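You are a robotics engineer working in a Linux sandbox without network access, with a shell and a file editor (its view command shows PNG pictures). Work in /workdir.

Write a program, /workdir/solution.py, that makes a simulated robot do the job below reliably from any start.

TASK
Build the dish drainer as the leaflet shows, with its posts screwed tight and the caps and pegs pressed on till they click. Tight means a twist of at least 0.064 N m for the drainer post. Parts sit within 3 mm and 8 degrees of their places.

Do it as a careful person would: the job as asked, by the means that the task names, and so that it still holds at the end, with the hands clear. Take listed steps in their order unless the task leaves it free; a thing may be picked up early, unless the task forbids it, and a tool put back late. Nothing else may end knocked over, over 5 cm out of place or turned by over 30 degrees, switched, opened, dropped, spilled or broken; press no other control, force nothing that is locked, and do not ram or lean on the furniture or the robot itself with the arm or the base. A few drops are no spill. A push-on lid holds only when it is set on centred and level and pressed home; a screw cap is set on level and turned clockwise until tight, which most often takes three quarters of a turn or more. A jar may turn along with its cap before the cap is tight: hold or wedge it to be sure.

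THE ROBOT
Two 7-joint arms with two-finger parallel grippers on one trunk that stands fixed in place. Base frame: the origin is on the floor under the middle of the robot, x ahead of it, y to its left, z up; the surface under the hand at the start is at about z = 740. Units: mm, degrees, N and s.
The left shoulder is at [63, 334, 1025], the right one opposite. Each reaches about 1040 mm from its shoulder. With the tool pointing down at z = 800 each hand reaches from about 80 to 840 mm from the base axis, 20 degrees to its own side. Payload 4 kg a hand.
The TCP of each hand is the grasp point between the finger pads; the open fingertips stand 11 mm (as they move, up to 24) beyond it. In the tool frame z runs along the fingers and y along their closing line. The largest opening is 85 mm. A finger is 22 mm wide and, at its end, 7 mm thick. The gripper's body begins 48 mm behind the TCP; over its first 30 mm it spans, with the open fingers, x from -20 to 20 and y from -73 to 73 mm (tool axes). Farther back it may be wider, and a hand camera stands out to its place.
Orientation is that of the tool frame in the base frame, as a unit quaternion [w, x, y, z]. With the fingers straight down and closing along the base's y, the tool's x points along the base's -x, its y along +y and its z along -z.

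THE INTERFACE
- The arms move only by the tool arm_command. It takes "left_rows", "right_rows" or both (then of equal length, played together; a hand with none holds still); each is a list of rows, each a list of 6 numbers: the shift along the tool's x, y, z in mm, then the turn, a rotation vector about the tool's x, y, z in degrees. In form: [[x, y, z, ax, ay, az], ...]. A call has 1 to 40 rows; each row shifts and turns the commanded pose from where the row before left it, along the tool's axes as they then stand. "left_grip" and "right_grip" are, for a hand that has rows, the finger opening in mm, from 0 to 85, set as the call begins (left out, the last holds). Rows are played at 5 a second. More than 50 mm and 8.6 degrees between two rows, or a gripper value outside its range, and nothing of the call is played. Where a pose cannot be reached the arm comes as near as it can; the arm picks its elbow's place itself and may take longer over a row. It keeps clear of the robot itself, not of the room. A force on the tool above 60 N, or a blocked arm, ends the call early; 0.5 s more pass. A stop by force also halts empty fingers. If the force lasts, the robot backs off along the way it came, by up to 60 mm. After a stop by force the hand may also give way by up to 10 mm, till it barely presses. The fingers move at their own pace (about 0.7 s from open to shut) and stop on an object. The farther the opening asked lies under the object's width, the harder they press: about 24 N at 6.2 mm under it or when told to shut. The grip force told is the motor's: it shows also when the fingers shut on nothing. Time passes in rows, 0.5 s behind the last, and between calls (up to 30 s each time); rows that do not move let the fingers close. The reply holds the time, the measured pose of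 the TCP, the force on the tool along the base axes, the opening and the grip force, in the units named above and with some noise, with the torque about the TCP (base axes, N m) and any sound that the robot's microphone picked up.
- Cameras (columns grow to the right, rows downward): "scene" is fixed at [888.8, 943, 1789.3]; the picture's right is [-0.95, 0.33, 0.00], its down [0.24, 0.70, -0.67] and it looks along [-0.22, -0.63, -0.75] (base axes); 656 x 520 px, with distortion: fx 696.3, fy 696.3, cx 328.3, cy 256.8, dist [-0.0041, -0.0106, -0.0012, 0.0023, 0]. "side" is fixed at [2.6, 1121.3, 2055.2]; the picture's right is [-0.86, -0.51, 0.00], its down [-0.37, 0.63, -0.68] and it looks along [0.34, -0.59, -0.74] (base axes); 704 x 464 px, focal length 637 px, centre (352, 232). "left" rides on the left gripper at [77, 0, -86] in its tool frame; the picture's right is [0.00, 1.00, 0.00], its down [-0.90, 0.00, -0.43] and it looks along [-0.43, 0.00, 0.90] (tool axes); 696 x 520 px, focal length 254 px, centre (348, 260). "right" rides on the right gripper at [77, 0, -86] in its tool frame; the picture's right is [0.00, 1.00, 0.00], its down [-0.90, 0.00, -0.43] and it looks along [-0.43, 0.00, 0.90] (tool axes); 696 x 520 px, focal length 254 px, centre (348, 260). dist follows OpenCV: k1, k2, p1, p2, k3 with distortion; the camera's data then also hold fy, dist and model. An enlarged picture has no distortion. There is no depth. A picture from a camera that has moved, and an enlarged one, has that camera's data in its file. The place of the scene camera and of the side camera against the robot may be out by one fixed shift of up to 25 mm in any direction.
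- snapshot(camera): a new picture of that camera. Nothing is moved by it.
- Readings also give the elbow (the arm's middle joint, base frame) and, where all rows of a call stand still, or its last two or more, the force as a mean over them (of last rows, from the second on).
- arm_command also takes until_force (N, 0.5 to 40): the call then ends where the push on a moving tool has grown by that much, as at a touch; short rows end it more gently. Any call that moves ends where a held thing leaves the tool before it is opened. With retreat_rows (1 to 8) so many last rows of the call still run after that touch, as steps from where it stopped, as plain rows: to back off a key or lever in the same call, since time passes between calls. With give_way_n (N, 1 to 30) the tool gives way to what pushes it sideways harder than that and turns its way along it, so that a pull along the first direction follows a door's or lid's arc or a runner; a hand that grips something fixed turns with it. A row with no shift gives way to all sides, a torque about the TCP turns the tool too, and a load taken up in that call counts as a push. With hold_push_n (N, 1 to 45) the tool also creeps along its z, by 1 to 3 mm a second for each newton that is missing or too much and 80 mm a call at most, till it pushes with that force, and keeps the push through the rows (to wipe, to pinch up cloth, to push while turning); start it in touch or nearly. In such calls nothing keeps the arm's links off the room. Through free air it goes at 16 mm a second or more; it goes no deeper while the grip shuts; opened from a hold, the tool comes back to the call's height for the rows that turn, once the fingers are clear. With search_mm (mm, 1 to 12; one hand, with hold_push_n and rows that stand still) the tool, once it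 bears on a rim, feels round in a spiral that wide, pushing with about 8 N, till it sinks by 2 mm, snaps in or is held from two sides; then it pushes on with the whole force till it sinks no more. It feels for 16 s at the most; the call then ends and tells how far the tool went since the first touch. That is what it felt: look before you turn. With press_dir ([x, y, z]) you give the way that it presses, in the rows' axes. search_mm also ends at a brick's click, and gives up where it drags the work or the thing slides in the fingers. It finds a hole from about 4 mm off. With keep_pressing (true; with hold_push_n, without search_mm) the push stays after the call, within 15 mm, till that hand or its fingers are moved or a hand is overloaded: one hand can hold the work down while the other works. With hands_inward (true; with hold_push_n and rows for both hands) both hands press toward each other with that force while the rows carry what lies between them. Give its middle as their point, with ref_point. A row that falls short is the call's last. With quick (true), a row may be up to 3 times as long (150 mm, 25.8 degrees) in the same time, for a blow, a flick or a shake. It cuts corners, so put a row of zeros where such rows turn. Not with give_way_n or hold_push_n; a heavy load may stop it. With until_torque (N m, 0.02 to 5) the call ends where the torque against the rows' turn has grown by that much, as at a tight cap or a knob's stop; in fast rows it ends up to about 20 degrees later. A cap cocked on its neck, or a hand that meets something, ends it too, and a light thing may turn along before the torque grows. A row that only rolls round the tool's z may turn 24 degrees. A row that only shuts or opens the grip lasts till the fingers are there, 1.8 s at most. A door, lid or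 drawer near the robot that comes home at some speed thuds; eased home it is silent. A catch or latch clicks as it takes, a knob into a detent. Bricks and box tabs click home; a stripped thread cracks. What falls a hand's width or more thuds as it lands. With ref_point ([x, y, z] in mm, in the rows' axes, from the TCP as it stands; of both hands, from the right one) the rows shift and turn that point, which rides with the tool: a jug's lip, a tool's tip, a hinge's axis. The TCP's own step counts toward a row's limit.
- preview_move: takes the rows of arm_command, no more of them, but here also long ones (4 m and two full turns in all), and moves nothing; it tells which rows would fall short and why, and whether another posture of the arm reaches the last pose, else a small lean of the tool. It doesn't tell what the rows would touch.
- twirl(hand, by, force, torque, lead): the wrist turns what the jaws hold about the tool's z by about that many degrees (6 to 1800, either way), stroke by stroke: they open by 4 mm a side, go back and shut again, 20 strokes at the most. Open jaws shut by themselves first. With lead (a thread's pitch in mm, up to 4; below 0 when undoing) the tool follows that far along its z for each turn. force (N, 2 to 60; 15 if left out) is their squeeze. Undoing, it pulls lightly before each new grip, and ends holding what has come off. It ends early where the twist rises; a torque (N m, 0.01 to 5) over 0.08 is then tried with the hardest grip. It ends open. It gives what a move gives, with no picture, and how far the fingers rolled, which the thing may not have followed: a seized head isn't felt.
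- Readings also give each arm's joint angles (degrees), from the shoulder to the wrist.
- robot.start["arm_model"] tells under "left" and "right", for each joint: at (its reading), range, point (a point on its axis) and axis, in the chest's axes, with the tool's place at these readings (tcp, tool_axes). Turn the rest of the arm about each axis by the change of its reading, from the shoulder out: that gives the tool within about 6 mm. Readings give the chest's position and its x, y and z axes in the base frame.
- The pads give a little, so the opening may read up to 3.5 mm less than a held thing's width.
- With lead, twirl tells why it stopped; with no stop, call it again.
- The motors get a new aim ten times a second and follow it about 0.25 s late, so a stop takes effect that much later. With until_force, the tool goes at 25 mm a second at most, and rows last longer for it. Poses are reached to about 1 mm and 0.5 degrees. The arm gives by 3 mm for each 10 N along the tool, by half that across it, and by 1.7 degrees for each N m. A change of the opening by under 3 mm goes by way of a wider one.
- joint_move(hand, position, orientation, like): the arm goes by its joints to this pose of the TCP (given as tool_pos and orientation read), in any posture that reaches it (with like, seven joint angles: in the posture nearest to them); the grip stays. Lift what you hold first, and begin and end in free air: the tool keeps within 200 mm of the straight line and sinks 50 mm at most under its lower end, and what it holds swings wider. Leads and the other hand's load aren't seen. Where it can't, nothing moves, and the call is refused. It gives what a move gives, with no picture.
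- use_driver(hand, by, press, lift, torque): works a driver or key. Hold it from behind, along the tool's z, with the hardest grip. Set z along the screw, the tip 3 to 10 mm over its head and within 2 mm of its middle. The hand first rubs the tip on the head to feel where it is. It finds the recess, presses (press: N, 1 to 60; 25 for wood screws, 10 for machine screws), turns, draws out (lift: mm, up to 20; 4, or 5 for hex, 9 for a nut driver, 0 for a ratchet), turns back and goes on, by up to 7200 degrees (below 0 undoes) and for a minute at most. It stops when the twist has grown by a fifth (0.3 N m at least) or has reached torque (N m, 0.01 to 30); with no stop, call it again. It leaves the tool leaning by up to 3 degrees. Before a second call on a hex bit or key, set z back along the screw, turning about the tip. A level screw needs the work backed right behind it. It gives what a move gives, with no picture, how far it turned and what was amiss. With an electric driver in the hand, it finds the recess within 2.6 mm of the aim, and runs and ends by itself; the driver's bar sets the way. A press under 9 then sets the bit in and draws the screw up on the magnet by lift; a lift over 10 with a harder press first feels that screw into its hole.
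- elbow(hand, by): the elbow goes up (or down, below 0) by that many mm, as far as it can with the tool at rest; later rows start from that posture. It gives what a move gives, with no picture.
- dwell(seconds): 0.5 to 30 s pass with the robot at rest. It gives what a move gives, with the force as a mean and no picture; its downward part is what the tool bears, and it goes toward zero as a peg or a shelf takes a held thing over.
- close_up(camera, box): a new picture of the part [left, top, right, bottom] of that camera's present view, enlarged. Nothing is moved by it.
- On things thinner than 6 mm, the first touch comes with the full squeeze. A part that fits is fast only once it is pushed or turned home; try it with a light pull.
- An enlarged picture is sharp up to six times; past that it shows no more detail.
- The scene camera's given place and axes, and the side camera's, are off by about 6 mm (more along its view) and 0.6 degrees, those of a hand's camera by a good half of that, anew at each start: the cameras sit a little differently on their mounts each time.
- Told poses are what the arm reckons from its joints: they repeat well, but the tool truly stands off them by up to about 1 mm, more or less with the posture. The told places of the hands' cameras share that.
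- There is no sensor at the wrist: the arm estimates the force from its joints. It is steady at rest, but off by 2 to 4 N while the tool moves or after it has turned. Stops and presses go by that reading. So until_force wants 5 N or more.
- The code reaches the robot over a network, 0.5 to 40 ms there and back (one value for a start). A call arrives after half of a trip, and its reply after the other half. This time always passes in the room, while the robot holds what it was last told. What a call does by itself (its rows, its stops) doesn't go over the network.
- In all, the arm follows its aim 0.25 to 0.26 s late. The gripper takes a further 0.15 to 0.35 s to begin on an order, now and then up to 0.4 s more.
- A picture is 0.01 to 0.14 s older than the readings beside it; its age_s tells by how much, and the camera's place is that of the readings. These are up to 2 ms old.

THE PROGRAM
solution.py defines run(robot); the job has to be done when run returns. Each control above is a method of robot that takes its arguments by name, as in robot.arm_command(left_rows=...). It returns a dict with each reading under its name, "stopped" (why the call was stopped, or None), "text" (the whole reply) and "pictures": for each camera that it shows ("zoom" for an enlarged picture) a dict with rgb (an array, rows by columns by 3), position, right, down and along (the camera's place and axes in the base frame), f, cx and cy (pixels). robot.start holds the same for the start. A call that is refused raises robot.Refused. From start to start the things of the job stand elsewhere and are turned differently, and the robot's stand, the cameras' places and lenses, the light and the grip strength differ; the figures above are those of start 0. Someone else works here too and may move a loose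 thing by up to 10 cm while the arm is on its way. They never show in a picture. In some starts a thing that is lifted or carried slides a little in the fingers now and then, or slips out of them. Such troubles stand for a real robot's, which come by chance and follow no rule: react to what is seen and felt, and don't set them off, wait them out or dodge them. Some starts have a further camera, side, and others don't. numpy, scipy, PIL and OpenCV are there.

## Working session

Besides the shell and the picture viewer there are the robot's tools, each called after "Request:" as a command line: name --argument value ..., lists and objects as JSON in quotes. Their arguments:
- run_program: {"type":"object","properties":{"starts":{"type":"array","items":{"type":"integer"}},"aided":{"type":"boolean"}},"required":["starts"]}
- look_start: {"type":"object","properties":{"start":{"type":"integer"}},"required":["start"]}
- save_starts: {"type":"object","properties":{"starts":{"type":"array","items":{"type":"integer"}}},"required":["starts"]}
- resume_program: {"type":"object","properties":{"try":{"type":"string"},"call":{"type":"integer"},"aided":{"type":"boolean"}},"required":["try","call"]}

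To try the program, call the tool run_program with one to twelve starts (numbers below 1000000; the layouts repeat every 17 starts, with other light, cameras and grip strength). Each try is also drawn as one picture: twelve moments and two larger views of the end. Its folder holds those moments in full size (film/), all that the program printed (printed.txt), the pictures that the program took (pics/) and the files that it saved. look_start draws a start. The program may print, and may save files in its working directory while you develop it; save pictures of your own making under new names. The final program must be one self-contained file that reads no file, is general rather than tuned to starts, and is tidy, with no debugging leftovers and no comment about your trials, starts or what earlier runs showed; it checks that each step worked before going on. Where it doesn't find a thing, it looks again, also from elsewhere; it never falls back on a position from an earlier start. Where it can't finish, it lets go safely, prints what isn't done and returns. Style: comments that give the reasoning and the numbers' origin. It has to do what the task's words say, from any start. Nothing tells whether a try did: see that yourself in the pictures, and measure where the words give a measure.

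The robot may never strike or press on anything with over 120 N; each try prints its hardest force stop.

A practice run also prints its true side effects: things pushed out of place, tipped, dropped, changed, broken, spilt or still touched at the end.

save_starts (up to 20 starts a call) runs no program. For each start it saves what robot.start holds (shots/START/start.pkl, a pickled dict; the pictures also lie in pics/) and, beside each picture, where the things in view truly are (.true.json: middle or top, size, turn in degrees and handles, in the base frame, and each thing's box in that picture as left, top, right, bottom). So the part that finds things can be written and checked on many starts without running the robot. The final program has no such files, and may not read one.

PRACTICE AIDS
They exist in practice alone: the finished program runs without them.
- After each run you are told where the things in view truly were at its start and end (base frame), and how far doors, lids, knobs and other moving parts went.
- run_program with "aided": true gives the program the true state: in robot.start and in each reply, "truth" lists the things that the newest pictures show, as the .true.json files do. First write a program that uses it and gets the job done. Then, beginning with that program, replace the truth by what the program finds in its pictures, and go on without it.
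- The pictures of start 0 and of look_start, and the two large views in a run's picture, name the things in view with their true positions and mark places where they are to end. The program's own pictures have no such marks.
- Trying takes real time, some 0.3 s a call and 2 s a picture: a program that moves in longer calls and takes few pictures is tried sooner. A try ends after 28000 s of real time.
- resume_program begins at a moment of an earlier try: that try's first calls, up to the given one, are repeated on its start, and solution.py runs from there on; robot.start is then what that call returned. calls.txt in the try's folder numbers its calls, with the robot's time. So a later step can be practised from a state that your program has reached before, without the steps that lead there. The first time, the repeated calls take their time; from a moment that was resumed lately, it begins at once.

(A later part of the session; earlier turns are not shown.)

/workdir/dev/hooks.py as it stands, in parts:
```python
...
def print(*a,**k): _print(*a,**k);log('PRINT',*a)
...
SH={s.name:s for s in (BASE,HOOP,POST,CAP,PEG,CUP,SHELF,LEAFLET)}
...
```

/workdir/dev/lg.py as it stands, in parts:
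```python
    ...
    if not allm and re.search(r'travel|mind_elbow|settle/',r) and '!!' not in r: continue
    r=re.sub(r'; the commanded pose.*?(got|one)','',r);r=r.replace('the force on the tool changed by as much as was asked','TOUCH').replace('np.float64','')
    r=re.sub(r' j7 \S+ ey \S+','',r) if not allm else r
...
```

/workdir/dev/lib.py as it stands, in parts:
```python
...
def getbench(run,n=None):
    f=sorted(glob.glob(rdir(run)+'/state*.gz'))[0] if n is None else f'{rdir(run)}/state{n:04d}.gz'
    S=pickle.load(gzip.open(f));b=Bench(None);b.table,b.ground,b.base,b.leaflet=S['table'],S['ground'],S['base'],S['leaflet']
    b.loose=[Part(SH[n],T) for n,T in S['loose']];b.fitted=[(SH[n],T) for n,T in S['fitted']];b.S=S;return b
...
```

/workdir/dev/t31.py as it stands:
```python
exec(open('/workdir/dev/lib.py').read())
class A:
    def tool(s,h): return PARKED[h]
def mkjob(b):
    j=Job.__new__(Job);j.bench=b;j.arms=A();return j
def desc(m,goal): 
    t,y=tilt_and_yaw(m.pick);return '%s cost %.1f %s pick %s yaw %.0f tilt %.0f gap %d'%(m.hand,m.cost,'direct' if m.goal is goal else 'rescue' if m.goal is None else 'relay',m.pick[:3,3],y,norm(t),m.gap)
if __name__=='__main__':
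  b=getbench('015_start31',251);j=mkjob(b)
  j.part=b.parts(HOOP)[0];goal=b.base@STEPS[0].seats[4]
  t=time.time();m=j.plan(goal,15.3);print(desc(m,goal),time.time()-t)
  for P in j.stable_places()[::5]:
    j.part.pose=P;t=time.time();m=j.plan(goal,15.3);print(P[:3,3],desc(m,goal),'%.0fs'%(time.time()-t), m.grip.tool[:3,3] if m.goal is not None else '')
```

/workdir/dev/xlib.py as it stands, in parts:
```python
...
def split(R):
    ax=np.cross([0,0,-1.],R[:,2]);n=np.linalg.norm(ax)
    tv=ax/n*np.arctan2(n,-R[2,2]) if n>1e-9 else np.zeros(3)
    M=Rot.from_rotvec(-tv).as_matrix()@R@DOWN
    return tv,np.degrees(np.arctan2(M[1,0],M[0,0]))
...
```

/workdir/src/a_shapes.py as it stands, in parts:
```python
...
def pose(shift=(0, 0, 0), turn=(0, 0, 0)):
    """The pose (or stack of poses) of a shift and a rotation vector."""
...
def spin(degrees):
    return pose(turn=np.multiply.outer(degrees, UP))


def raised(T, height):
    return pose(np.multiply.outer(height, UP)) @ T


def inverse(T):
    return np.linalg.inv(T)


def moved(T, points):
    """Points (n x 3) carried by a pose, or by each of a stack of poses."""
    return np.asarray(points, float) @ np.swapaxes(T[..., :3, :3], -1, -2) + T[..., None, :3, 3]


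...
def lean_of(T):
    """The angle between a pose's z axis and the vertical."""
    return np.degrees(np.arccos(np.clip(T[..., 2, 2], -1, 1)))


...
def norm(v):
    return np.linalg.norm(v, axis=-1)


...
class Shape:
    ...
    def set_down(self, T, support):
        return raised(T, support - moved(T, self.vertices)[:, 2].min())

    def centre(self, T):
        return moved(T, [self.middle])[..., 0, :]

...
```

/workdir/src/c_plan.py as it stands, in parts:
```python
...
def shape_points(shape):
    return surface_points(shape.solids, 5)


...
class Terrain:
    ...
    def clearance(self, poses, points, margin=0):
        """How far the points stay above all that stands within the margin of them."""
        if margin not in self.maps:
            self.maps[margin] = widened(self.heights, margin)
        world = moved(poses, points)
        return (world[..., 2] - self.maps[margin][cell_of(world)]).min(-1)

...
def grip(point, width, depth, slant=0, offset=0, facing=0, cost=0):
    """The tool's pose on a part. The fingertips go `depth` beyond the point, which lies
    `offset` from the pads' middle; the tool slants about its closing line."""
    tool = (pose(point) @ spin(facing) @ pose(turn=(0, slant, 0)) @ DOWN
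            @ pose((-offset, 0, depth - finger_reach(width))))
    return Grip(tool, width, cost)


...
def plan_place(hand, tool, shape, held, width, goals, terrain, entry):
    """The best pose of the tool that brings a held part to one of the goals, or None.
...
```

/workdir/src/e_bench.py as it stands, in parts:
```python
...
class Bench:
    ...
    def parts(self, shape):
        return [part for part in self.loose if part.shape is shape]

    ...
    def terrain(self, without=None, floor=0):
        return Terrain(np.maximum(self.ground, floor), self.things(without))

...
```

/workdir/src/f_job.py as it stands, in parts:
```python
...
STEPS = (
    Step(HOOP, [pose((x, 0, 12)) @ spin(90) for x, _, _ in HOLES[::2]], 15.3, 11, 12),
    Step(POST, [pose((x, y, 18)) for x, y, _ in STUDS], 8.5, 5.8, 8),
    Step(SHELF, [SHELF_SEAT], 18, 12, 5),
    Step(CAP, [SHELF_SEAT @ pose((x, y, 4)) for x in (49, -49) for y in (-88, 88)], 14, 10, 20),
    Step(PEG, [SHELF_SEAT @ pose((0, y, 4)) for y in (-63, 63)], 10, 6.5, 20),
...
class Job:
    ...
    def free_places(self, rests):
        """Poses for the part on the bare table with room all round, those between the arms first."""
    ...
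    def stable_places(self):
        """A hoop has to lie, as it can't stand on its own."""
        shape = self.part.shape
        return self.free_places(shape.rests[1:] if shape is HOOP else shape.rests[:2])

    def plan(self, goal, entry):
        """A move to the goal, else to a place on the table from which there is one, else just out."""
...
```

```bash
cd /workdir; cat > dev/mc.py <<'E'
# planner Monte Carlo: random fallen poses near the carry path.  mc.py SEED N shape...
exec(open('/workdir/dev/t31.py').read().split("if __name__")[0])
g=np.random.default_rng(int(sys.argv[1]));N=int(sys.argv[2])
RUNS=[r.split('/')[-2] for r in sorted(glob.glob('/workdir/runs/01[45]*/')) if glob.glob(r+'state*')]
def settle(shape,terrain,xy):
    rest=shape.rests[1][0] if len(shape.rests)>1 else shape.rests[0][0]
    T0=pose((*xy,0))@spin(g.uniform(0,360))@pose(-shape.centre(rest))@rest;pts=shape_points(shape);mid=pose(shape.centre(T0))
    t=np.zeros(2)
    for step in (6,6,6,6,3,3,3,1,1):
        c=t+step*np.array([(0,0),(1,0),(-1,0),(0,1),(0,-1),(1,1),(-1,-1),(1,-1),(-1,1)])
        Ts=mid@pose(turn=np.c_[c,np.zeros(9)])@inverse(mid)@T0
        z=-terrain.clearance(Ts,pts);k=z.argmin();t=c[k]
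    return raised(Ts[k],z[k])
for i in range(N):
    run=RUNS[g.integers(len(RUNS))];b=getbench(run);j=mkjob(b)
    shape=SH[g.choice(sys.argv[3:])];stop=None
    for step in STEPS:
        stop=g.integers(len(step.seats)) if step.shape is shape else 99
        for k,seat in enumerate(step.seats):
            goal=b.base@seat;ps=b.parts(step.shape)
            if not ps: continue
            part=min(ps,key=lambda e:norm(e.centre-goal[:3,3]))
            if k==stop: break
            b.loose.remove(part);b.fitted.append((step.shape,seat))
        if step.shape is shape: break
    if part.shape is not shape: continue
    u=g.uniform(0,1);xy=part.centre[:2]*(1-u)+u*goal[:2,3]+g.normal(size=2)*30
    part.pose=settle(shape,b.terrain(part),xy);j.part=part;first=part.pose.copy();out=[];t=time.time()
    try:
        for _ in range(4):
            m=j.plan(goal,step.entry);out.append('direct%.0f'%m.cost if m.goal is goal else 'rescue%.0f'%m.cost if m.goal is None else 'relay%.0f'%m.cost)
            if m.goal is goal: break
            held=inverse(m.pick)@part.pose;P=None
            for places in ([[m.goal]] if m.goal is not None else [j.stable_places(),j.free_places([(shape.set_down(part.pose,0),360)])]):
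                P=plan_place(m.hand,m.pick,shape,held,m.grip.width,places,b.terrain(part),0)
                if P is not None: break
                out.append('asheld')
            if P is None: out.append('NOPLACE');break
            part.pose=P@held
            if 'asheld'==out[-1]: part.pose=settle(shape,b.terrain(part),part.centre[:2])
        else: out.append('LOOP')
    except Setback: out.append('FAIL')
    print(run[4:],shape.name,stop,shape.centre(first).round(),'base',moved(inverse(b.base),[shape.centre(first)])[0,:2].round(),'lean %.0f'%lean_of(first),' '.join(out),'%.0fs'%(time.time()-t),flush=True)
E
(timeout 4000 python3 dev/mc.py 1 400 hoop post cap peg cup shelf > tmp/mc1.txt 2>&1 &) ; sleep 60; cat tmp/mc1.txt
```

```text
start33 peg 1 [ 603. -221.  748.] base [200.  69.] lean 94 FAIL 0s
start31 post 3 [591. 103. 757.] base [-225.   85.] lean 94 relay13 direct24 2s
start23 peg 1 [ 474. -137.  894.] base [154.  40.] lean 45 direct13 1s
start24 cap 1 [298. 459. 758.] base [  89. -358.] lean 92 direct18 1s
start33 cap 0 [ 386. -157.  750.] base [ 137. -148.] lean 92 relay28 direct18 5s
start31 cup 0 [ 488. -158.  912.] base [ 39. -10.] lean 105 relay11 direct18 1s
start20 cap 3 [487. 140. 758.] base [-195.   64.] lean 92 relay12 direct33 4s
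start31 cap 1 [ 566. -123.  761.] base [ 2. 67.] lean 91 FAIL 2s
start17 cap 3 [653. 286. 773.] base [ -6. 290.] lean 91 direct27 1s
start33 cup 0 [ 621. -241.  773.] base [221.  87.] lean 76 direct12 0s
start24 post 1 [332.  62. 759.] base [71. 41.] lean 90 relay11 direct24 2s
start17 peg 0 [ 470. -433.  748.] base [ -49. -451.] lean 93 direct22 0s
start31 post 1 [ 603. -158.  767.] base [ 35. 105.] lean 87 direct29 0s
start20 hoop 2 [397.  67. 809.] base [-122.  -26.] lean 88 rescue7 asheld relay10 direct26 2s
start33 shelf 0 [ 525. -159.  898.] base [139.  -9.] lean 5 direct2 0s
start21 cup 0 [ 483. -365.  776.] base [ -13. -316.] lean 84 direct21 0s
start33 hoop 0 [529. 204. 803.] base [-224.   -6.] lean 64 rescue5 asheld direct29 1s
start24 peg 0 [203.  -9. 748.] base [203. 106.] lean 93 FAIL 0s
start17 cup 0 [573. -69. 848.] base [-17. -74.] lean 93 relay22 direct5 0s
start17 cup 0 [ 515. -192.  776.] base [ -51. -205.] lean 83 relay16 direct17 0s
start17 post 0 [729. 225. 755.] base [ 80. 244.] lean 90 direct22 1s
start20 cup 0 [ 477. -391.  776.] base [336.  50.] lean 83 relay16 asheld NOPLACE 0s
start17 post 2 [596. -94. 765.] base [ 11. -94.] lean 98 rescue7 asheld relay9 direct24 3s
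start20 hoop 0 [385. 121. 759.] base [-176.  -38.] lean 79 relay13 direct26 2s
start20 hoop 4 [428.  36. 835.] base [-91.   5.] lean 90 direct26 0s
start24 shelf 0 [344.  -1. 875.] base [ 62. 105.] lean 49 rescue7 direct5 0s
start33 post 1 [639.  37. 768.] base [-57. 104.] lean 89 direct24 1s
start17 cup 0 [ 413. -184.  768.] base [-152. -217.] lean 84 direct17 0s
start33 peg 1 [ 707. -278.  748.] base [257. 173.] lean 94 relay17 direct21 2s
start31 post 0 [446. -35. 808.] base [-84. -56.] lean 134 rescue5 asheld asheld NOPLACE 1s
start23 peg 1 [ 473. -321.  756.] base [339.  44.] lean 94 direct25 0s
start17 shelf 0 [695. -81. 883.] base [105. -62.] lean 36 rescue6 rescue9 rescue9 rescue9 LOOP 1s
start24 cap 2 [514. 547. 750.] base [-130. -436.] lean 91 direct19 1s
start33 peg 1 [ 666. -185.  759.] base [164. 132.] lean 113 rescue11 relay9 direct21 2s
start23 post 1 [550. 164. 766.] base [-148.  108.] lean 90 direct28 0s
start31 cup 0 [ 407. -498.  776.] base [381. -81.] lean 83 relay11 direct18 0s
start21 cap 1 [404.  85. 750.] base [ 51. 136.] lean 90 FAIL 2s
start17 cap 2 [618. 181. 750.] base [-21. 181.] lean 97 direct32 1s
start23 post 1 [522. -65. 765.] base [82. 86.] lean 85 direct25 0s
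start24 peg 1 [ 340. -128.  748.] base [ 71. 231.] lean 94 relay9 direct21 2s
start23 cap 2 [333. 186. 766.] base [-165. -110.] lean 91 direct21 1s
start21 peg 1 [390. -84. 839.] base [-14. -20.] lean 97 relay12 asheld NOPLACE 2s
start20 cap 0 [478.  98. 775.] base [-153.   55.] lean 90 relay16 direct32 3s
start20 shelf 0 [ 414. -246.  772.] base [190. -12.] lean 6 direct5 0s
start31 hoop 0 [452.  40. 767.] base [-158.  -52.] lean 96 relay26 direct27 1s
start17 peg 0 [ 475. -257.  752.] base [ -77. -277.] lean 102 FAIL 0s
start17 peg 0 [ 564. -276.  756.] base [  13. -278.] lean 93 direct22 0s
start17 hoop 0 [614. 223. 762.] base [-33. 221.] lean 69 relay18 direct27 1s
start31 shelf 0 [ 560. -412.  759.] base [290.  70.] lean 0 direct3 0s
start20 hoop 2 [378.  76. 809.] base [-132.  -45.] lean 79 rescue6 asheld relay11 direct26 3s
```

Request:
run_program --starts '[50,31,23,18]'

```text
start 50: the program ran to its end; ended at 2031 s after 1387 calls; force stops 0; side effects: dr ball0 on the floor; dr ball2 is still touched; picture: runs/016_start50/film.png
truly, at the start (base frame, mm): drainer base middle [535.0, -20.0, 753.0], turned -90.0 degrees; plate hoop middle [505.0, 374.0, 789.0], turned -90.0 degrees; plate hoop middle [505.0, 332.0, 789.0], turned -90.0 degrees; plate hoop middle [505.0, 290.0, 789.0], turned -90.0 degrees; plate hoop middle [505.0, 248.0, 789.0], turned -90.0 degrees; plate hoop middle [505.0, 206.0, 789.0], turned -90.0 degrees; drainer shelf middle [500.0, -320.0, 767.0], turned -98.0 degrees; cutlery cup middle [778.0, -449.0, 783.0], turned 123.0 degrees; drainer post middle [625.0, 373.0, 812.0], turned -90.0 degrees; ball cap middle [461.0, 155.0, 749.0], turned -3.0 degrees; drainer post middle [625.0, 318.0, 812.0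], turned -90.0 degrees; ball cap middle [335.0, 225.0, 749.0], turned 90.0 degrees; drainer post middle [625.0, 263.0, 812.0], turned -90.0 degrees; ball cap middle [395.0, 99.0, 751.0], turned 148.0 degrees; drainer post middle [625.0, 208.0, 812.0], turned -90.0 degrees; ball cap middle [357.0, -5.0, 751.0], turned -158.0 degrees
truly, at the end (base frame, mm): drainer base middle [536.0, -21.0, 753.0], turned -89.0 degrees; plate hoop middle [535.0, 55.0, 793.0], turned -89.0 degrees; plate hoop middle [534.0, 117.0, 793.0], turned -89.0 degrees; plate hoop middle [535.0, 24.0, 793.0], turned -89.0 degrees; plate hoop middle [534.0, 86.0, 793.0], turned -89.0 degrees; plate hoop middle [536.0, -5.0, 793.0], turned -89.0 degrees; drainer shelf middle [538.0, -104.0, 809.0], turned -89.0 degrees; cutlery cup middle [778.0, -449.0, 783.0], turned 123.0 degrees; drainer post middle [625.0, -60.0, 822.0], turned -124.0 degrees; ball cap middle [615.0, 272.0, 11.0], turned -122.0 degrees; drainer post middle [449.0, -63.0, 822.0], turned -125.0 degrees; ball cap middle [364.0, 108.0, 749.0], turned 30.0 degrees; drainer post middle [626.0, -158.0, 822.0], turned -109.0 degrees; ball cap middle [450.0, -64.0, 922.0], turned 96.0 degrees; drainer post middle [451.0, -161.0, 822.0], turned -136.0 degrees; ball cap middle [625.0, -60.0, 883.0], turned 175.0 degrees
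Setback: injected drop.
Setback: the left hand stopped in row 7 (left hand): the held thing left the tool; the commanded pose is now the measured one.
Setback: the fingers can't get at the hoop.
Setback: injected drop.
Setback: injected drop.
Setback: the left hand stopped in row 9 (left hand): the held thing left the tool; the commanded pose is now the measured one.
Setback: injected drop.
Setback: injected drop.
Setback: the left hand does not reach its goal.
Setback: the left hand does not reach its goal.
Setback: no shelf was found.
Setback: no shelf was found.
Setback: no shelf was found.
GAVE UP, going on
Setback: injected drop.
Setback: the left hand does not reach its goal.
Setback: the left hand does not reach its goal.
Setback: the left hand does not reach its goal.
Setback: the left hand does not reach its goal.
Setback: the left hand does not reach its goal.
urn _install(s,step,seat)
  File "solution.py", line 1895, in install
    self.bring(step, seat)
    ~~~~~~~~~~^^^^^^^^^^^^
  File "solution.py", line 1800, in bring
    self.insert(step, seat)
    ~~~~~~~~~~~^^^^^^^^^^^^
  File "solution.py", line 1770, in insert
    self.look_at_held()
    ~~~~~~~~~~~~~~~~~^^
  File "solution.py", line 1726, in look_at_held
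    views, known = self.bench.close_views(self.hand, part), self.bench.screens(part)
                   ~~~~~~~~~~~~~~~~~~~~~~^^^^^^^^^^^^^^^^^
  File "solution.py", line 1529, in close_views
    shape, seat = self.marker()
                  ~~~~~~~~~~~^^
  File "solution.py", line 1474, in marker
    marks = [("dark", moved(T, piece)) for shape, T in self.fitted for piece in firm[shape]]
                                                                                ~~~~^^^^^^^
KeyError: <<run_path>.Shape object at 0x7f9f7562aea0>

end t 2031 real 3445 calls 1387

start 31: the program ran to its end; ended at 5249 s after 3670 calls; force stops 1, the hardest at 76 N; side effects: none; picture: runs/016_start31/film.png
truly, at the start (base frame, mm): drainer base middle [498.0, -119.0, 753.0], turned -92.0 degrees; plate hoop middle [455.0, 274.0, 789.0], turned -90.0 degrees; plate hoop middle [455.0, 232.0, 789.0], turned -90.0 degrees; plate hoop middle [455.0, 190.0, 789.0], turned -90.0 degrees; plate hoop middle [455.0, 148.0, 789.0], turned -90.0 degrees; plate hoop middle [455.0, 106.0, 789.0], turned -90.0 degrees; drainer shelf middle [600.0, -467.0, 760.0], turned -158.0 degrees; cutlery cup middle [348.0, -640.0, 783.0], turned -115.0 degrees; drainer post middle [575.0, 272.0, 812.0], turned -90.0 degrees; ball cap middle [424.0, 71.0, 759.0], turned 111.0 degrees; drainer post middle [575.0, 217.0, 812.0], turned -90.0 degrees; ball cap middle [611.0, 229.0, 759.0], turned 86.0 degrees; drainer post middle [575.0, 162.0, 812.0], turned -90.0 degrees; ball cap middle [532.0, 262.0, 759.0], turned 129.0 degrees; drainer post middle [575.0, 107.0, 812.0], turned -90.0 degrees; ball cap middle [639.0, 180.0, 749.0], turned 179.0 degrees
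truly, at the end (base frame, mm): drainer base middle [474.0, -86.0, 753.0], turned -85.0 degrees; plate hoop middle [468.0, -13.0, 793.0], turned -85.0 degrees; plate hoop middle [470.0, -44.0, 793.0], turned -85.0 degrees; plate hoop middle [300.0, -21.0, 743.0], turned 101.0 degrees; plate hoop middle [473.0, -74.0, 793.0], turned -85.0 degrees; plate hoop middle [465.0, 18.0, 793.0], turned 95.0 degrees; drainer shelf middle [480.0, -176.0, 852.0], turned -85.0 degrees; cutlery cup middle [348.0, -640.0, 783.0], turned -115.0 degrees; drainer post middle [431.0, -181.0, 759.0], turned 21.0 degrees; ball cap middle [399.0, -35.0, 761.0], turned 169.0 degrees; drainer post middle [390.0, -134.0, 822.0], turned -120.0 degrees; ball cap middle [539.0, 95.0, 755.0], turned 43.0 degrees; drainer post middle [746.0, 250.0, 747.0], turned -150.0 degrees; ball cap middle [329.0, 23.0, 751.0], turned 9.0 degrees; drainer post middle [399.0, -231.0, 822.0], turned -114.0 degrees; ball cap middle [639.0, 211.0, 749.0], turned 102.0 degrees
 is now the measured one.
GAVE UP, going on
Setback: injected drop.
Setback: the post is not where it was.
Setback: the post is not where it was.
Setback: the post is not where it was.
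Setback: the post is not where it was.
Setback: the fingers can't get at the post.
GAVE UP, going on
Setback: injected drop.
Setback: the shelf is not home in its seat.
Setback: the left hand does not reach its goal.
Setback: the left hand does not reach its goal.
Setback: the right hand does not reach its goal.
Setback: no shelf was found.
GAVE UP, going on
Setback: injected drop.
Setback: the right hand stopped in row 1 (right hand): the force on the tool passed its limit at 76 N (the readings are from after the stop); the commanded pose is now the measured one.
Setback: the fingers can't get at the cap.
Setback: the fingers can't get at the cap.
Setback: the fingers can't get at the cap.
Setback: the left hand stopped in row 10 (left hand): the held thing left the tool; the commanded pose is now the measured one.
GAVE UP, going on
Setback: the drainer is not where it was.
Setback: the drainer was not found.
Setback: the drainer was not found.
Setback: the drainer was not found.
Setback: the drainer was not found.
Setback: the drainer was not found.
GAVE UP, going on
Setback: the drainer was not found.
Setback: the drainer was not found.
Setback: the drainer was not found.
Setback: the drainer was not found.
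Setback: the drainer was not found.
Setback: the drainer was not found.
GAVE UP, going on
Setback: the drainer was not found.
Setback: the drainer was not found.
Setback: the drainer was not found.
Setback: the drainer was not found.
Setback: the drainer was not found.
Setback: the drainer was not found.
GAVE UP, going on
Setback: the drainer was not found.
Setback: the drainer was not found.
Setback: the drainer was not found.
Setback: the drainer was not found.
Setback: the drainer was not found.
Setback: the drainer was not found.
GAVE UP, going on
Setback: the drainer was not found.
Setback: the drainer was not found.
Setback: the drainer was not found.
Setback: the drainer was not found.
Setback: the drainer was not found.
Setback: the drainer was not found.
GAVE UP, going on
Setback: the drainer was not found.
Setback: the drainer was not found.
Setback: the drainer was not found.
Setback: the drainer was not found.
Setback: the drainer was not found.
Setback: the drainer was not found.
GAVE UP, going on
The dish drainer is built.
end t 5249 real 7430 calls 3670

start 23: the program ran to its end; ended at 3203 s after 2370 calls; force stops 0; side effects: none; picture: runs/016_start23/film.png
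truly, at the start (base frame, mm): drainer base middle [439.0, 19.0, 753.0], turned -91.0 degrees; plate hoop middle [405.0, 424.0, 789.0], turned -90.0 degrees; plate hoop middle [405.0, 382.0, 789.0], turned -90.0 degrees; plate hoop middle [405.0, 340.0, 789.0], turned -90.0 degrees; plate hoop middle [405.0, 298.0, 789.0], turned -90.0 degrees; plate hoop middle [405.0, 256.0, 789.0], turned -90.0 degrees; drainer shelf middle [415.0, -230.0, 767.0], turned -90.0 degrees; cutlery cup middle [261.0, -384.0, 783.0], turned 178.0 degrees; drainer post middle [525.0, 422.0, 812.0], turned -90.0 degrees; ball cap middle [341.0, 478.0, 749.0], turned -10.0 degrees; drainer post middle [525.0, 367.0, 812.0], turned -90.0 degrees; ball cap middle [232.0, 324.0, 751.0], turned 83.0 degrees; drainer post middle [525.0, 312.0, 812.0], turned -90.0 degrees; ball cap middle [579.0, 423.0, 751.0], turned 90.0 degrees; drainer post middle [525.0, 257.0, 812.0], turned -90.0 degrees; ball cap middle [454.0, 541.0, 751.0], turned -100.0 degrees
truly, at the end (base frame, mm): drainer base middle [439.0, 19.0, 753.0], turned -92.0 degrees; plate hoop middle [442.0, 126.0, 793.0], turned -92.0 degrees; plate hoop middle [441.0, 95.0, 793.0], turned -92.0 degrees; plate hoop middle [440.0, 64.0, 793.0], turned -92.0 degrees; plate hoop middle [443.0, 159.0, 793.0], turned -92.0 degrees; plate hoop middle [439.0, 33.0, 793.0], turned -92.0 degrees; drainer shelf middle [436.0, -70.0, 879.0], turned -92.0 degrees; cutlery cup middle [378.0, -118.0, 783.0], turned 170.0 degrees; drainer post middle [349.0, -18.0, 822.0], turned -150.0 degrees; ball cap middle [369.0, -109.0, 883.0], turned 170.0 degrees; drainer post middle [522.0, -122.0, 822.0], turned -132.0 degrees; ball cap middle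 [178.0, 71.0, 55.0], turned 73.0 degrees; drainer post middle [605.0, 328.0, 751.0], turned -63.0 degrees; ball cap middle [349.0, -18.0, 883.0], turned 55.0 degrees; drainer post middle [346.0, -116.0, 822.0], turned -131.0 degrees; ball cap middle [509.0, 9.0, 761.0], turned -147.0 degrees
Setback: injected drop.
Setback: injected drop.
Setback: injected drop.
Setback: the right hand stopped in row 3 (right hand): the held thing left the tool; the commanded pose is now the measured one.
Setback: the post did not stay as it was set down.
Setback: the post did not stay as it was set down.
Setback: the post did not stay as it was set down.
Setback: the post did not stay as it was set down.
Setback: the post did not stay as it was set down.
GAVE UP, going on
Setback: injected drop.
Setback: injected drop.
Setback: the left hand does not reach its goal.
Setback: the left hand does not reach its goal.
Setback: the left hand does not reach its goal.
Setback: the left hand does not reach its goal.
Setback: the left hand does not reach its goal.
Setback: the left hand does not reach its goal.
Setback: the fingers met something above the cap.
Setback: the fingers met something above the cap.
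GAVE UP, going on
Setback: the left hand does not reach its goal.
Setback: injected drop.
Setback: the cap does not click.
Setback: the cap does not click.
Setback: the cap does not click.
Setback: the cap does not click.
Setback: the cap does not click.
GAVE UP, going on
Setback: the peg does not click.
Setback: the peg does not click.
Setback: the peg does not click.
Setback: the peg does not click.
Setback: the peg does not click.
Setback: the peg is not where it was.
GAVE UP, going on
Setback: injected drop.
Setback: the peg does not click.
Setback: injected drop.
Setback: the fingers can't get at the cup.
Setback: the fingers can't get at the cup.
Setback: the fingers can't get at the cup.
Setback: the fingers can't get at the cup.
Setback: the fingers can't get at the cup.
GAVE UP, going on
Setback: a cap or peg has come loose.
Setback: a cap or peg has come loose.
Setback: a cap or peg has come loose.
Setback: a cap or peg has come loose.
Setback: a cap or peg has come loose.
Setback: a cap or peg has come loose.
GAVE UP, going on
The dish drainer is built.
end t 3202 real 5533 calls 2370

start 18: the program ran to its end; ended at 2947 s after 2143 calls; force stops 4, the hardest at 76 N; side effects: dr peg1 on the floor; picture: runs/016_start18/film.png
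truly, at the start (base frame, mm): drainer base middle [516.0, -131.0, 753.0], turned -90.0 degrees; plate hoop middle [527.0, 267.0, 789.0], turned -89.0 degrees; plate hoop middle [528.0, 225.0, 789.0], turned -89.0 degrees; plate hoop middle [529.0, 183.0, 789.0], turned -89.0 degrees; plate hoop middle [529.0, 141.0, 789.0], turned -89.0 degrees; plate hoop middle [530.0, 99.0, 789.0], turned -89.0 degrees; drainer shelf middle [491.0, -389.0, 767.0], turned -88.0 degrees; cutlery cup middle [699.0, -484.0, 783.0], turned -131.0 degrees; drainer post middle [647.0, 268.0, 812.0], turned -89.0 degrees; ball cap middle [410.0, 361.0, 751.0], turned 170.0 degrees; drainer post middle [648.0, 213.0, 812.0], turned -89.0 degrees; ball cap middle [489.0, 332.0, 751.0], turned -102.0 degrees; drainer post middle [649.0, 158.0, 812.0], turned -89.0 degrees; ball cap middle [373.0, -162.0, 751.0], turned -19.0 degrees; drainer post middle [650.0, 103.0, 812.0], turned -89.0 degrees; ball cap middle [593.0, 386.0, 751.0], turned 101.0 degrees
truly, at the end (base frame, mm): drainer base middle [435.0, -127.0, 753.0], turned -101.0 degrees; plate hoop middle [461.0, 9.0, 793.0], turned -101.0 degrees; plate hoop middle [455.0, -21.0, 793.0], turned -101.0 degrees; plate hoop middle [450.0, -50.0, 793.0], turned -101.0 degrees; plate hoop middle [443.0, -85.0, 793.0], turned -101.0 degrees; plate hoop middle [439.0, -111.0, 793.0], turned -101.0 degrees; drainer shelf middle [327.0, -57.0, 837.0], turned 34.0 degrees; cutlery cup middle [413.0, -274.0, 783.0], turned 168.0 degrees; drainer post middle [341.0, -150.0, 822.0], turned -137.0 degrees; ball cap middle [60.0, 159.0, 55.0], turned -99.0 degrees; drainer post middle [497.0, -278.0, 822.0], turned -141.0 degrees;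 ball cap middle [373.0, -37.0, 763.0], turned -158.0 degrees; drainer post middle [702.0, -272.0, 747.0], turned -180.0 degrees; ball cap middle [384.0, -152.0, 763.0], turned -75.0 degrees; drainer post middle [324.0, -246.0, 822.0], turned -142.0 degrees; ball cap middle [606.0, -99.0, 751.0], turned 88.0 degrees
l passed its limit at 71 N (the readings are from after the stop); the commanded pose is now the measured one.
Setback: the right hand stopped in row 8 (right hand): the force on the tool passed its limit at 62 N (the readings are from after the stop); the commanded pose is now the measured one.
Setback: the right hand stopped in row 1 (right hand): the held thing left the tool; the commanded pose is now the measured one.
GAVE UP, going on
Setback: the left hand does not reach its goal.
Setback: the left hand does not reach its goal.
Setback: the left hand does not reach its goal.
Setback: the fingers can't get at the cap.
Setback: the fingers can't get at the cap.
Setback: the left hand does not reach its goal.
GAVE UP, going on
Setback: the left hand does not reach its goal.
Setback: no cap was found.
Setback: the fingers can't get at the cap.
Setback: the fingers can't get at the cap.
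Setback: the fingers can't get at the cap.
Setback: the fingers can't get at the cap.
GAVE UP, going on
Setback: the fingers can't get at the cap.
Setback: the fingers can't get at the cap.
Setback: the fingers can't get at the cap.
Setback: the fingers can't get at the cap.
Setback: the fingers can't get at the cap.
Setback: the fingers can't get at the cap.
GAVE UP, going on
Setback: the fingers met something above the peg.
Setback: the drainer is not where it was.
Setback: the peg is not where it was.
Setback: the left hand does not reach its goal.
Setback: the left hand does not reach its goal.
Setback: the left hand does not reach its goal.
GAVE UP, going on
Setback: the fingers can't get at the peg.
Setback: the left hand does not reach its goal.
Setback: the right hand stopped in row 2 (right hand): the held thing left the tool; the commanded pose is now the measured one.
Setback: the right hand stopped in row 1 (right hand): the held thing left the tool; the commanded pose is now the measured one.
Setback: the fingers can't get at the peg.
Setback: the peg is not where it was.
GAVE UP, going on
Setback: injected drop.
Setback: the left hand stopped in row 3 (left hand): the held thing left the tool; the commanded pose is now the measured one.
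Setback: the left hand stopped in row 3 (left hand): the held thing left the tool; the commanded pose is now the measured one.
Setback: the cup is not in the fingers.
Setback: the cup is not home in its seat.
Setback: the cup is not home in its seat.
GAVE UP, going on
The dish drainer is built.
end t 2947 real 4953 calls 2143
```

```bash
cd /workdir; for r in 50 31 23 18; do echo "#### $r"; grep "PRINT\|DROP\|> plan\|> examine" runs/016_start$r/log.txt | awk '/GAVE UP/{print;exit} {print}' | sed -e "s/np.float64//; s/; the commanded.*//; s/  */ /g; s/\[ /[/g" | cut -c1-130 | awk '/DROP|PRINT/{on=14} on>0{print;on--}' | sed -e "s/, '\[[^']*', [0-9]*).*//" > tmp/o$r.txt; wc -l tmp/o$r.txt; done; cat tmp/o50.txt; wc -l tmp/mc1.txt
```

```text
#### 50
66 tmp/o50.txt
#### 31
44 tmp/o31.txt
#### 23
89 tmp/o23.txt
#### 18
48 tmp/o18.txt
 128 179.6 DROP hoop at [506.8 248.3 840.3]
 130 182.1 PRINT Setback: injected drop.
 138 189.9 > examine True hoop c[505.6 248.2 788.7] lean 0 yaw 0 
 144 195.0 > examine True hoop c[505. 289.8 788.7] lean 0 yaw 0 
 144 195.0 > plan ('left', (3.7), True, '[505. 289.8 836.5] y-180 t[-0. 0.]'
 177 229.7 > examine True hoop c[505. 332. 788.7] lean 0 yaw -0 
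 177 229.7 > plan ('left', (4.3), True, '[505. 332. 836.5] y180 t[0. 0.]'
 186 241.1 PRINT Setback: the left hand stopped in row 7 (left hand): the held thing left the tool
 194 250.2 > examine True hoop c[535.7 94.4 876.2] lean 90 yaw -90 
 201 259.3 > examine False hoop c[535.7 94.4 876.2] lean 90 yaw -90 
 216 284.1 > examine False hoop c[505.4 244.3 787.6] lean 7 yaw -0 
 222 288.9 > examine True hoop c[535.1 287.5 757.5] lean 81 yaw 23 
 222 288.9 PRINT Setback: the fingers can't get at the hoop.
 228 294.8 > examine True hoop c[535.2 287.9 758.2] lean 80 yaw 23 
 234 299.6 > examine True hoop c[504.2 374.6 788.7] lean 0 yaw -0 
 234 299.6 > plan ('left', (4.5), True, '[504.2 374.6 836.5] y180 t[0. 0.]'
 267 331.4 > examine True hoop c[505.1 244.2 786.3] lean 7 yaw 0 
 267 331.4 > plan ('left', (3.3), True, '[505.3 238. 833.7] y-180 t[7. 0.]'
 301 363.1 > examine True hoop c[534.4 289.2 758.4] lean 79 yaw 22 
 301 363.1 > plan ('left', (20.6), True, '[501.7 250.4 778.7] y112 t[32. 13.]'
 311 377.7 DROP hoop at [535.9 136.8 895.9]
 313 380.2 PRINT Setback: injected drop.
 321 388.1 > examine True hoop c[516. 126.6 760.3] lean 86 yaw 136 
 327 398.4 > examine True hoop c[516.2 126.8 760.4] lean 86 yaw 136 
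 327 398.4 > plan ('left', (15.0), '[817.2 291.7 742.9] [52.4 -90.7 -90.7]', '[492.1 164.2 786. ] y-134 t[5. 0.]', '[45. 22. 52.] 
 350 432.9 > examine True hoop c[780.7 312.1 743.3] lean 91 yaw -119 
 350 432.9 > plan ('left', (25.3), True, '[787.9 359.7 766.2] y151 t[-17. -31.]'
 390 478.3 > examine True post c[624.6 207.7 812. ] lean 0 yaw 1 
 390 478.3 > plan ('left', (2.2), True, '[624.6 207.7 859. ] y-134 t[-0. 0.]'
 458 598.3 > examine True post c[624.3 262.1 809.2] lean 0 yaw -0 
 458 598.3 > plan ('left', (4.5), True, '[621.6 260.6 855.7] y-150 t[10. -17.]'
 467 609.8 DROP post at [624.7 225.3 916. ]
 469 612.7 PRINT Setback: injected drop.
 477 620.4 > examine False post c[624. 71.1 804.1] lean 1 yaw -14 
 492 640.7 > examine True post c[624.4 159.3 801.4] lean 0 yaw -1 
 498 645.6 > examine True post c[624.3 158.2 804. ] lean 0 yaw -1 
 498 645.6 > plan ('left', (3.8), True, '[621.4 159.1 850.4] y164 t[-5. -19.]'
 565 767.7 > examine True post c[624.6 317.3 812. ] lean 0 yaw 1 
 565 767.7 > plan ('left', (2.3), True, '[624.6 317.3 859. ] y136 t[0. 0.]'
 577 784.1 PRINT Setback: the left hand stopped in row 9 (left hand): the held thing left the tool
 585 791.9 > examine False post c[504.1 60.3 804.1] lean 1 yaw -30 
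 600 813.7 > examine True post c[574. 211.2 812. ] lean 0 yaw -1 
 606 818.5 > examine True post c[573.8 210.8 812. ] lean 0 yaw -1 
 606 818.5 > plan ('left', (1.5), True, '[573.8 210.8 859. ] y-151 t[-0. 0.]'
 671 934.3 > examine True post c[624.9 372.8 812. ] lean 0 yaw 1 
 671 934.3 > plan ('left', (2.6), True, '[623.4 372.4 858.8] y-164 t[3. -10.]'
 678 943.5 DROP post at [625.3 373. 863.4]
 680 946.0 PRINT Setback: injected drop.
 688 953.2 > examine True post c[625.1 373.2 812. ] lean 0 yaw -0 
 694 959.4 > examine True post c[625.1 373.1 812. ] lean 0 yaw -0 
 694 959.4 > plan ('left', (2.5), True, '[623.6 372.7 858.8] y-165 t[3. -10.]'
 768 1091.9 > examine True shelf c[499.8 -320.5 767.5] lean 0 yaw 82 
 768 1091.9 > plan ('right', (1.7), True, '[491.4 -382.4 787. ] y172 t[-0. 0.]'
 779 1107.6 DROP shelf at [525.9 -178.8 915.4]
 781 1110.3 PRINT Setback: injected drop.
 790 1119.4 > examine False shelf c[538.1 -109.9 751.4] lean 0 yaw 91 
 889 1297.0 PRINT Setback: the left hand does not reach its goal.
 929 1357.2 PRINT Setback: the left hand does not reach its goal.
 986 1439.2 PRINT Setback: no shelf was found.
1049 1587.2 > examine False shelf c[535.3 -135.7 765.2] lean 1 yaw 91 
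1055 1596.5 > examine False shelf c[531.4 -116.3 799.6] lean 17 yaw 91 
1061 1606.1 > examine False shelf c[538.7 -44.7 763.6] lean 6 yaw 91 
1061 1606.1 PRINT Setback: no shelf was found.
1123 1718.5 > examine False shelf c[541.1 -135.6 765.2] lean 1 yaw 91 
1123 1718.5 PRINT Setback: no shelf was found.
1123 1718.5 PRINT GAVE UP, going on
400 tmp/mc1.txt
```

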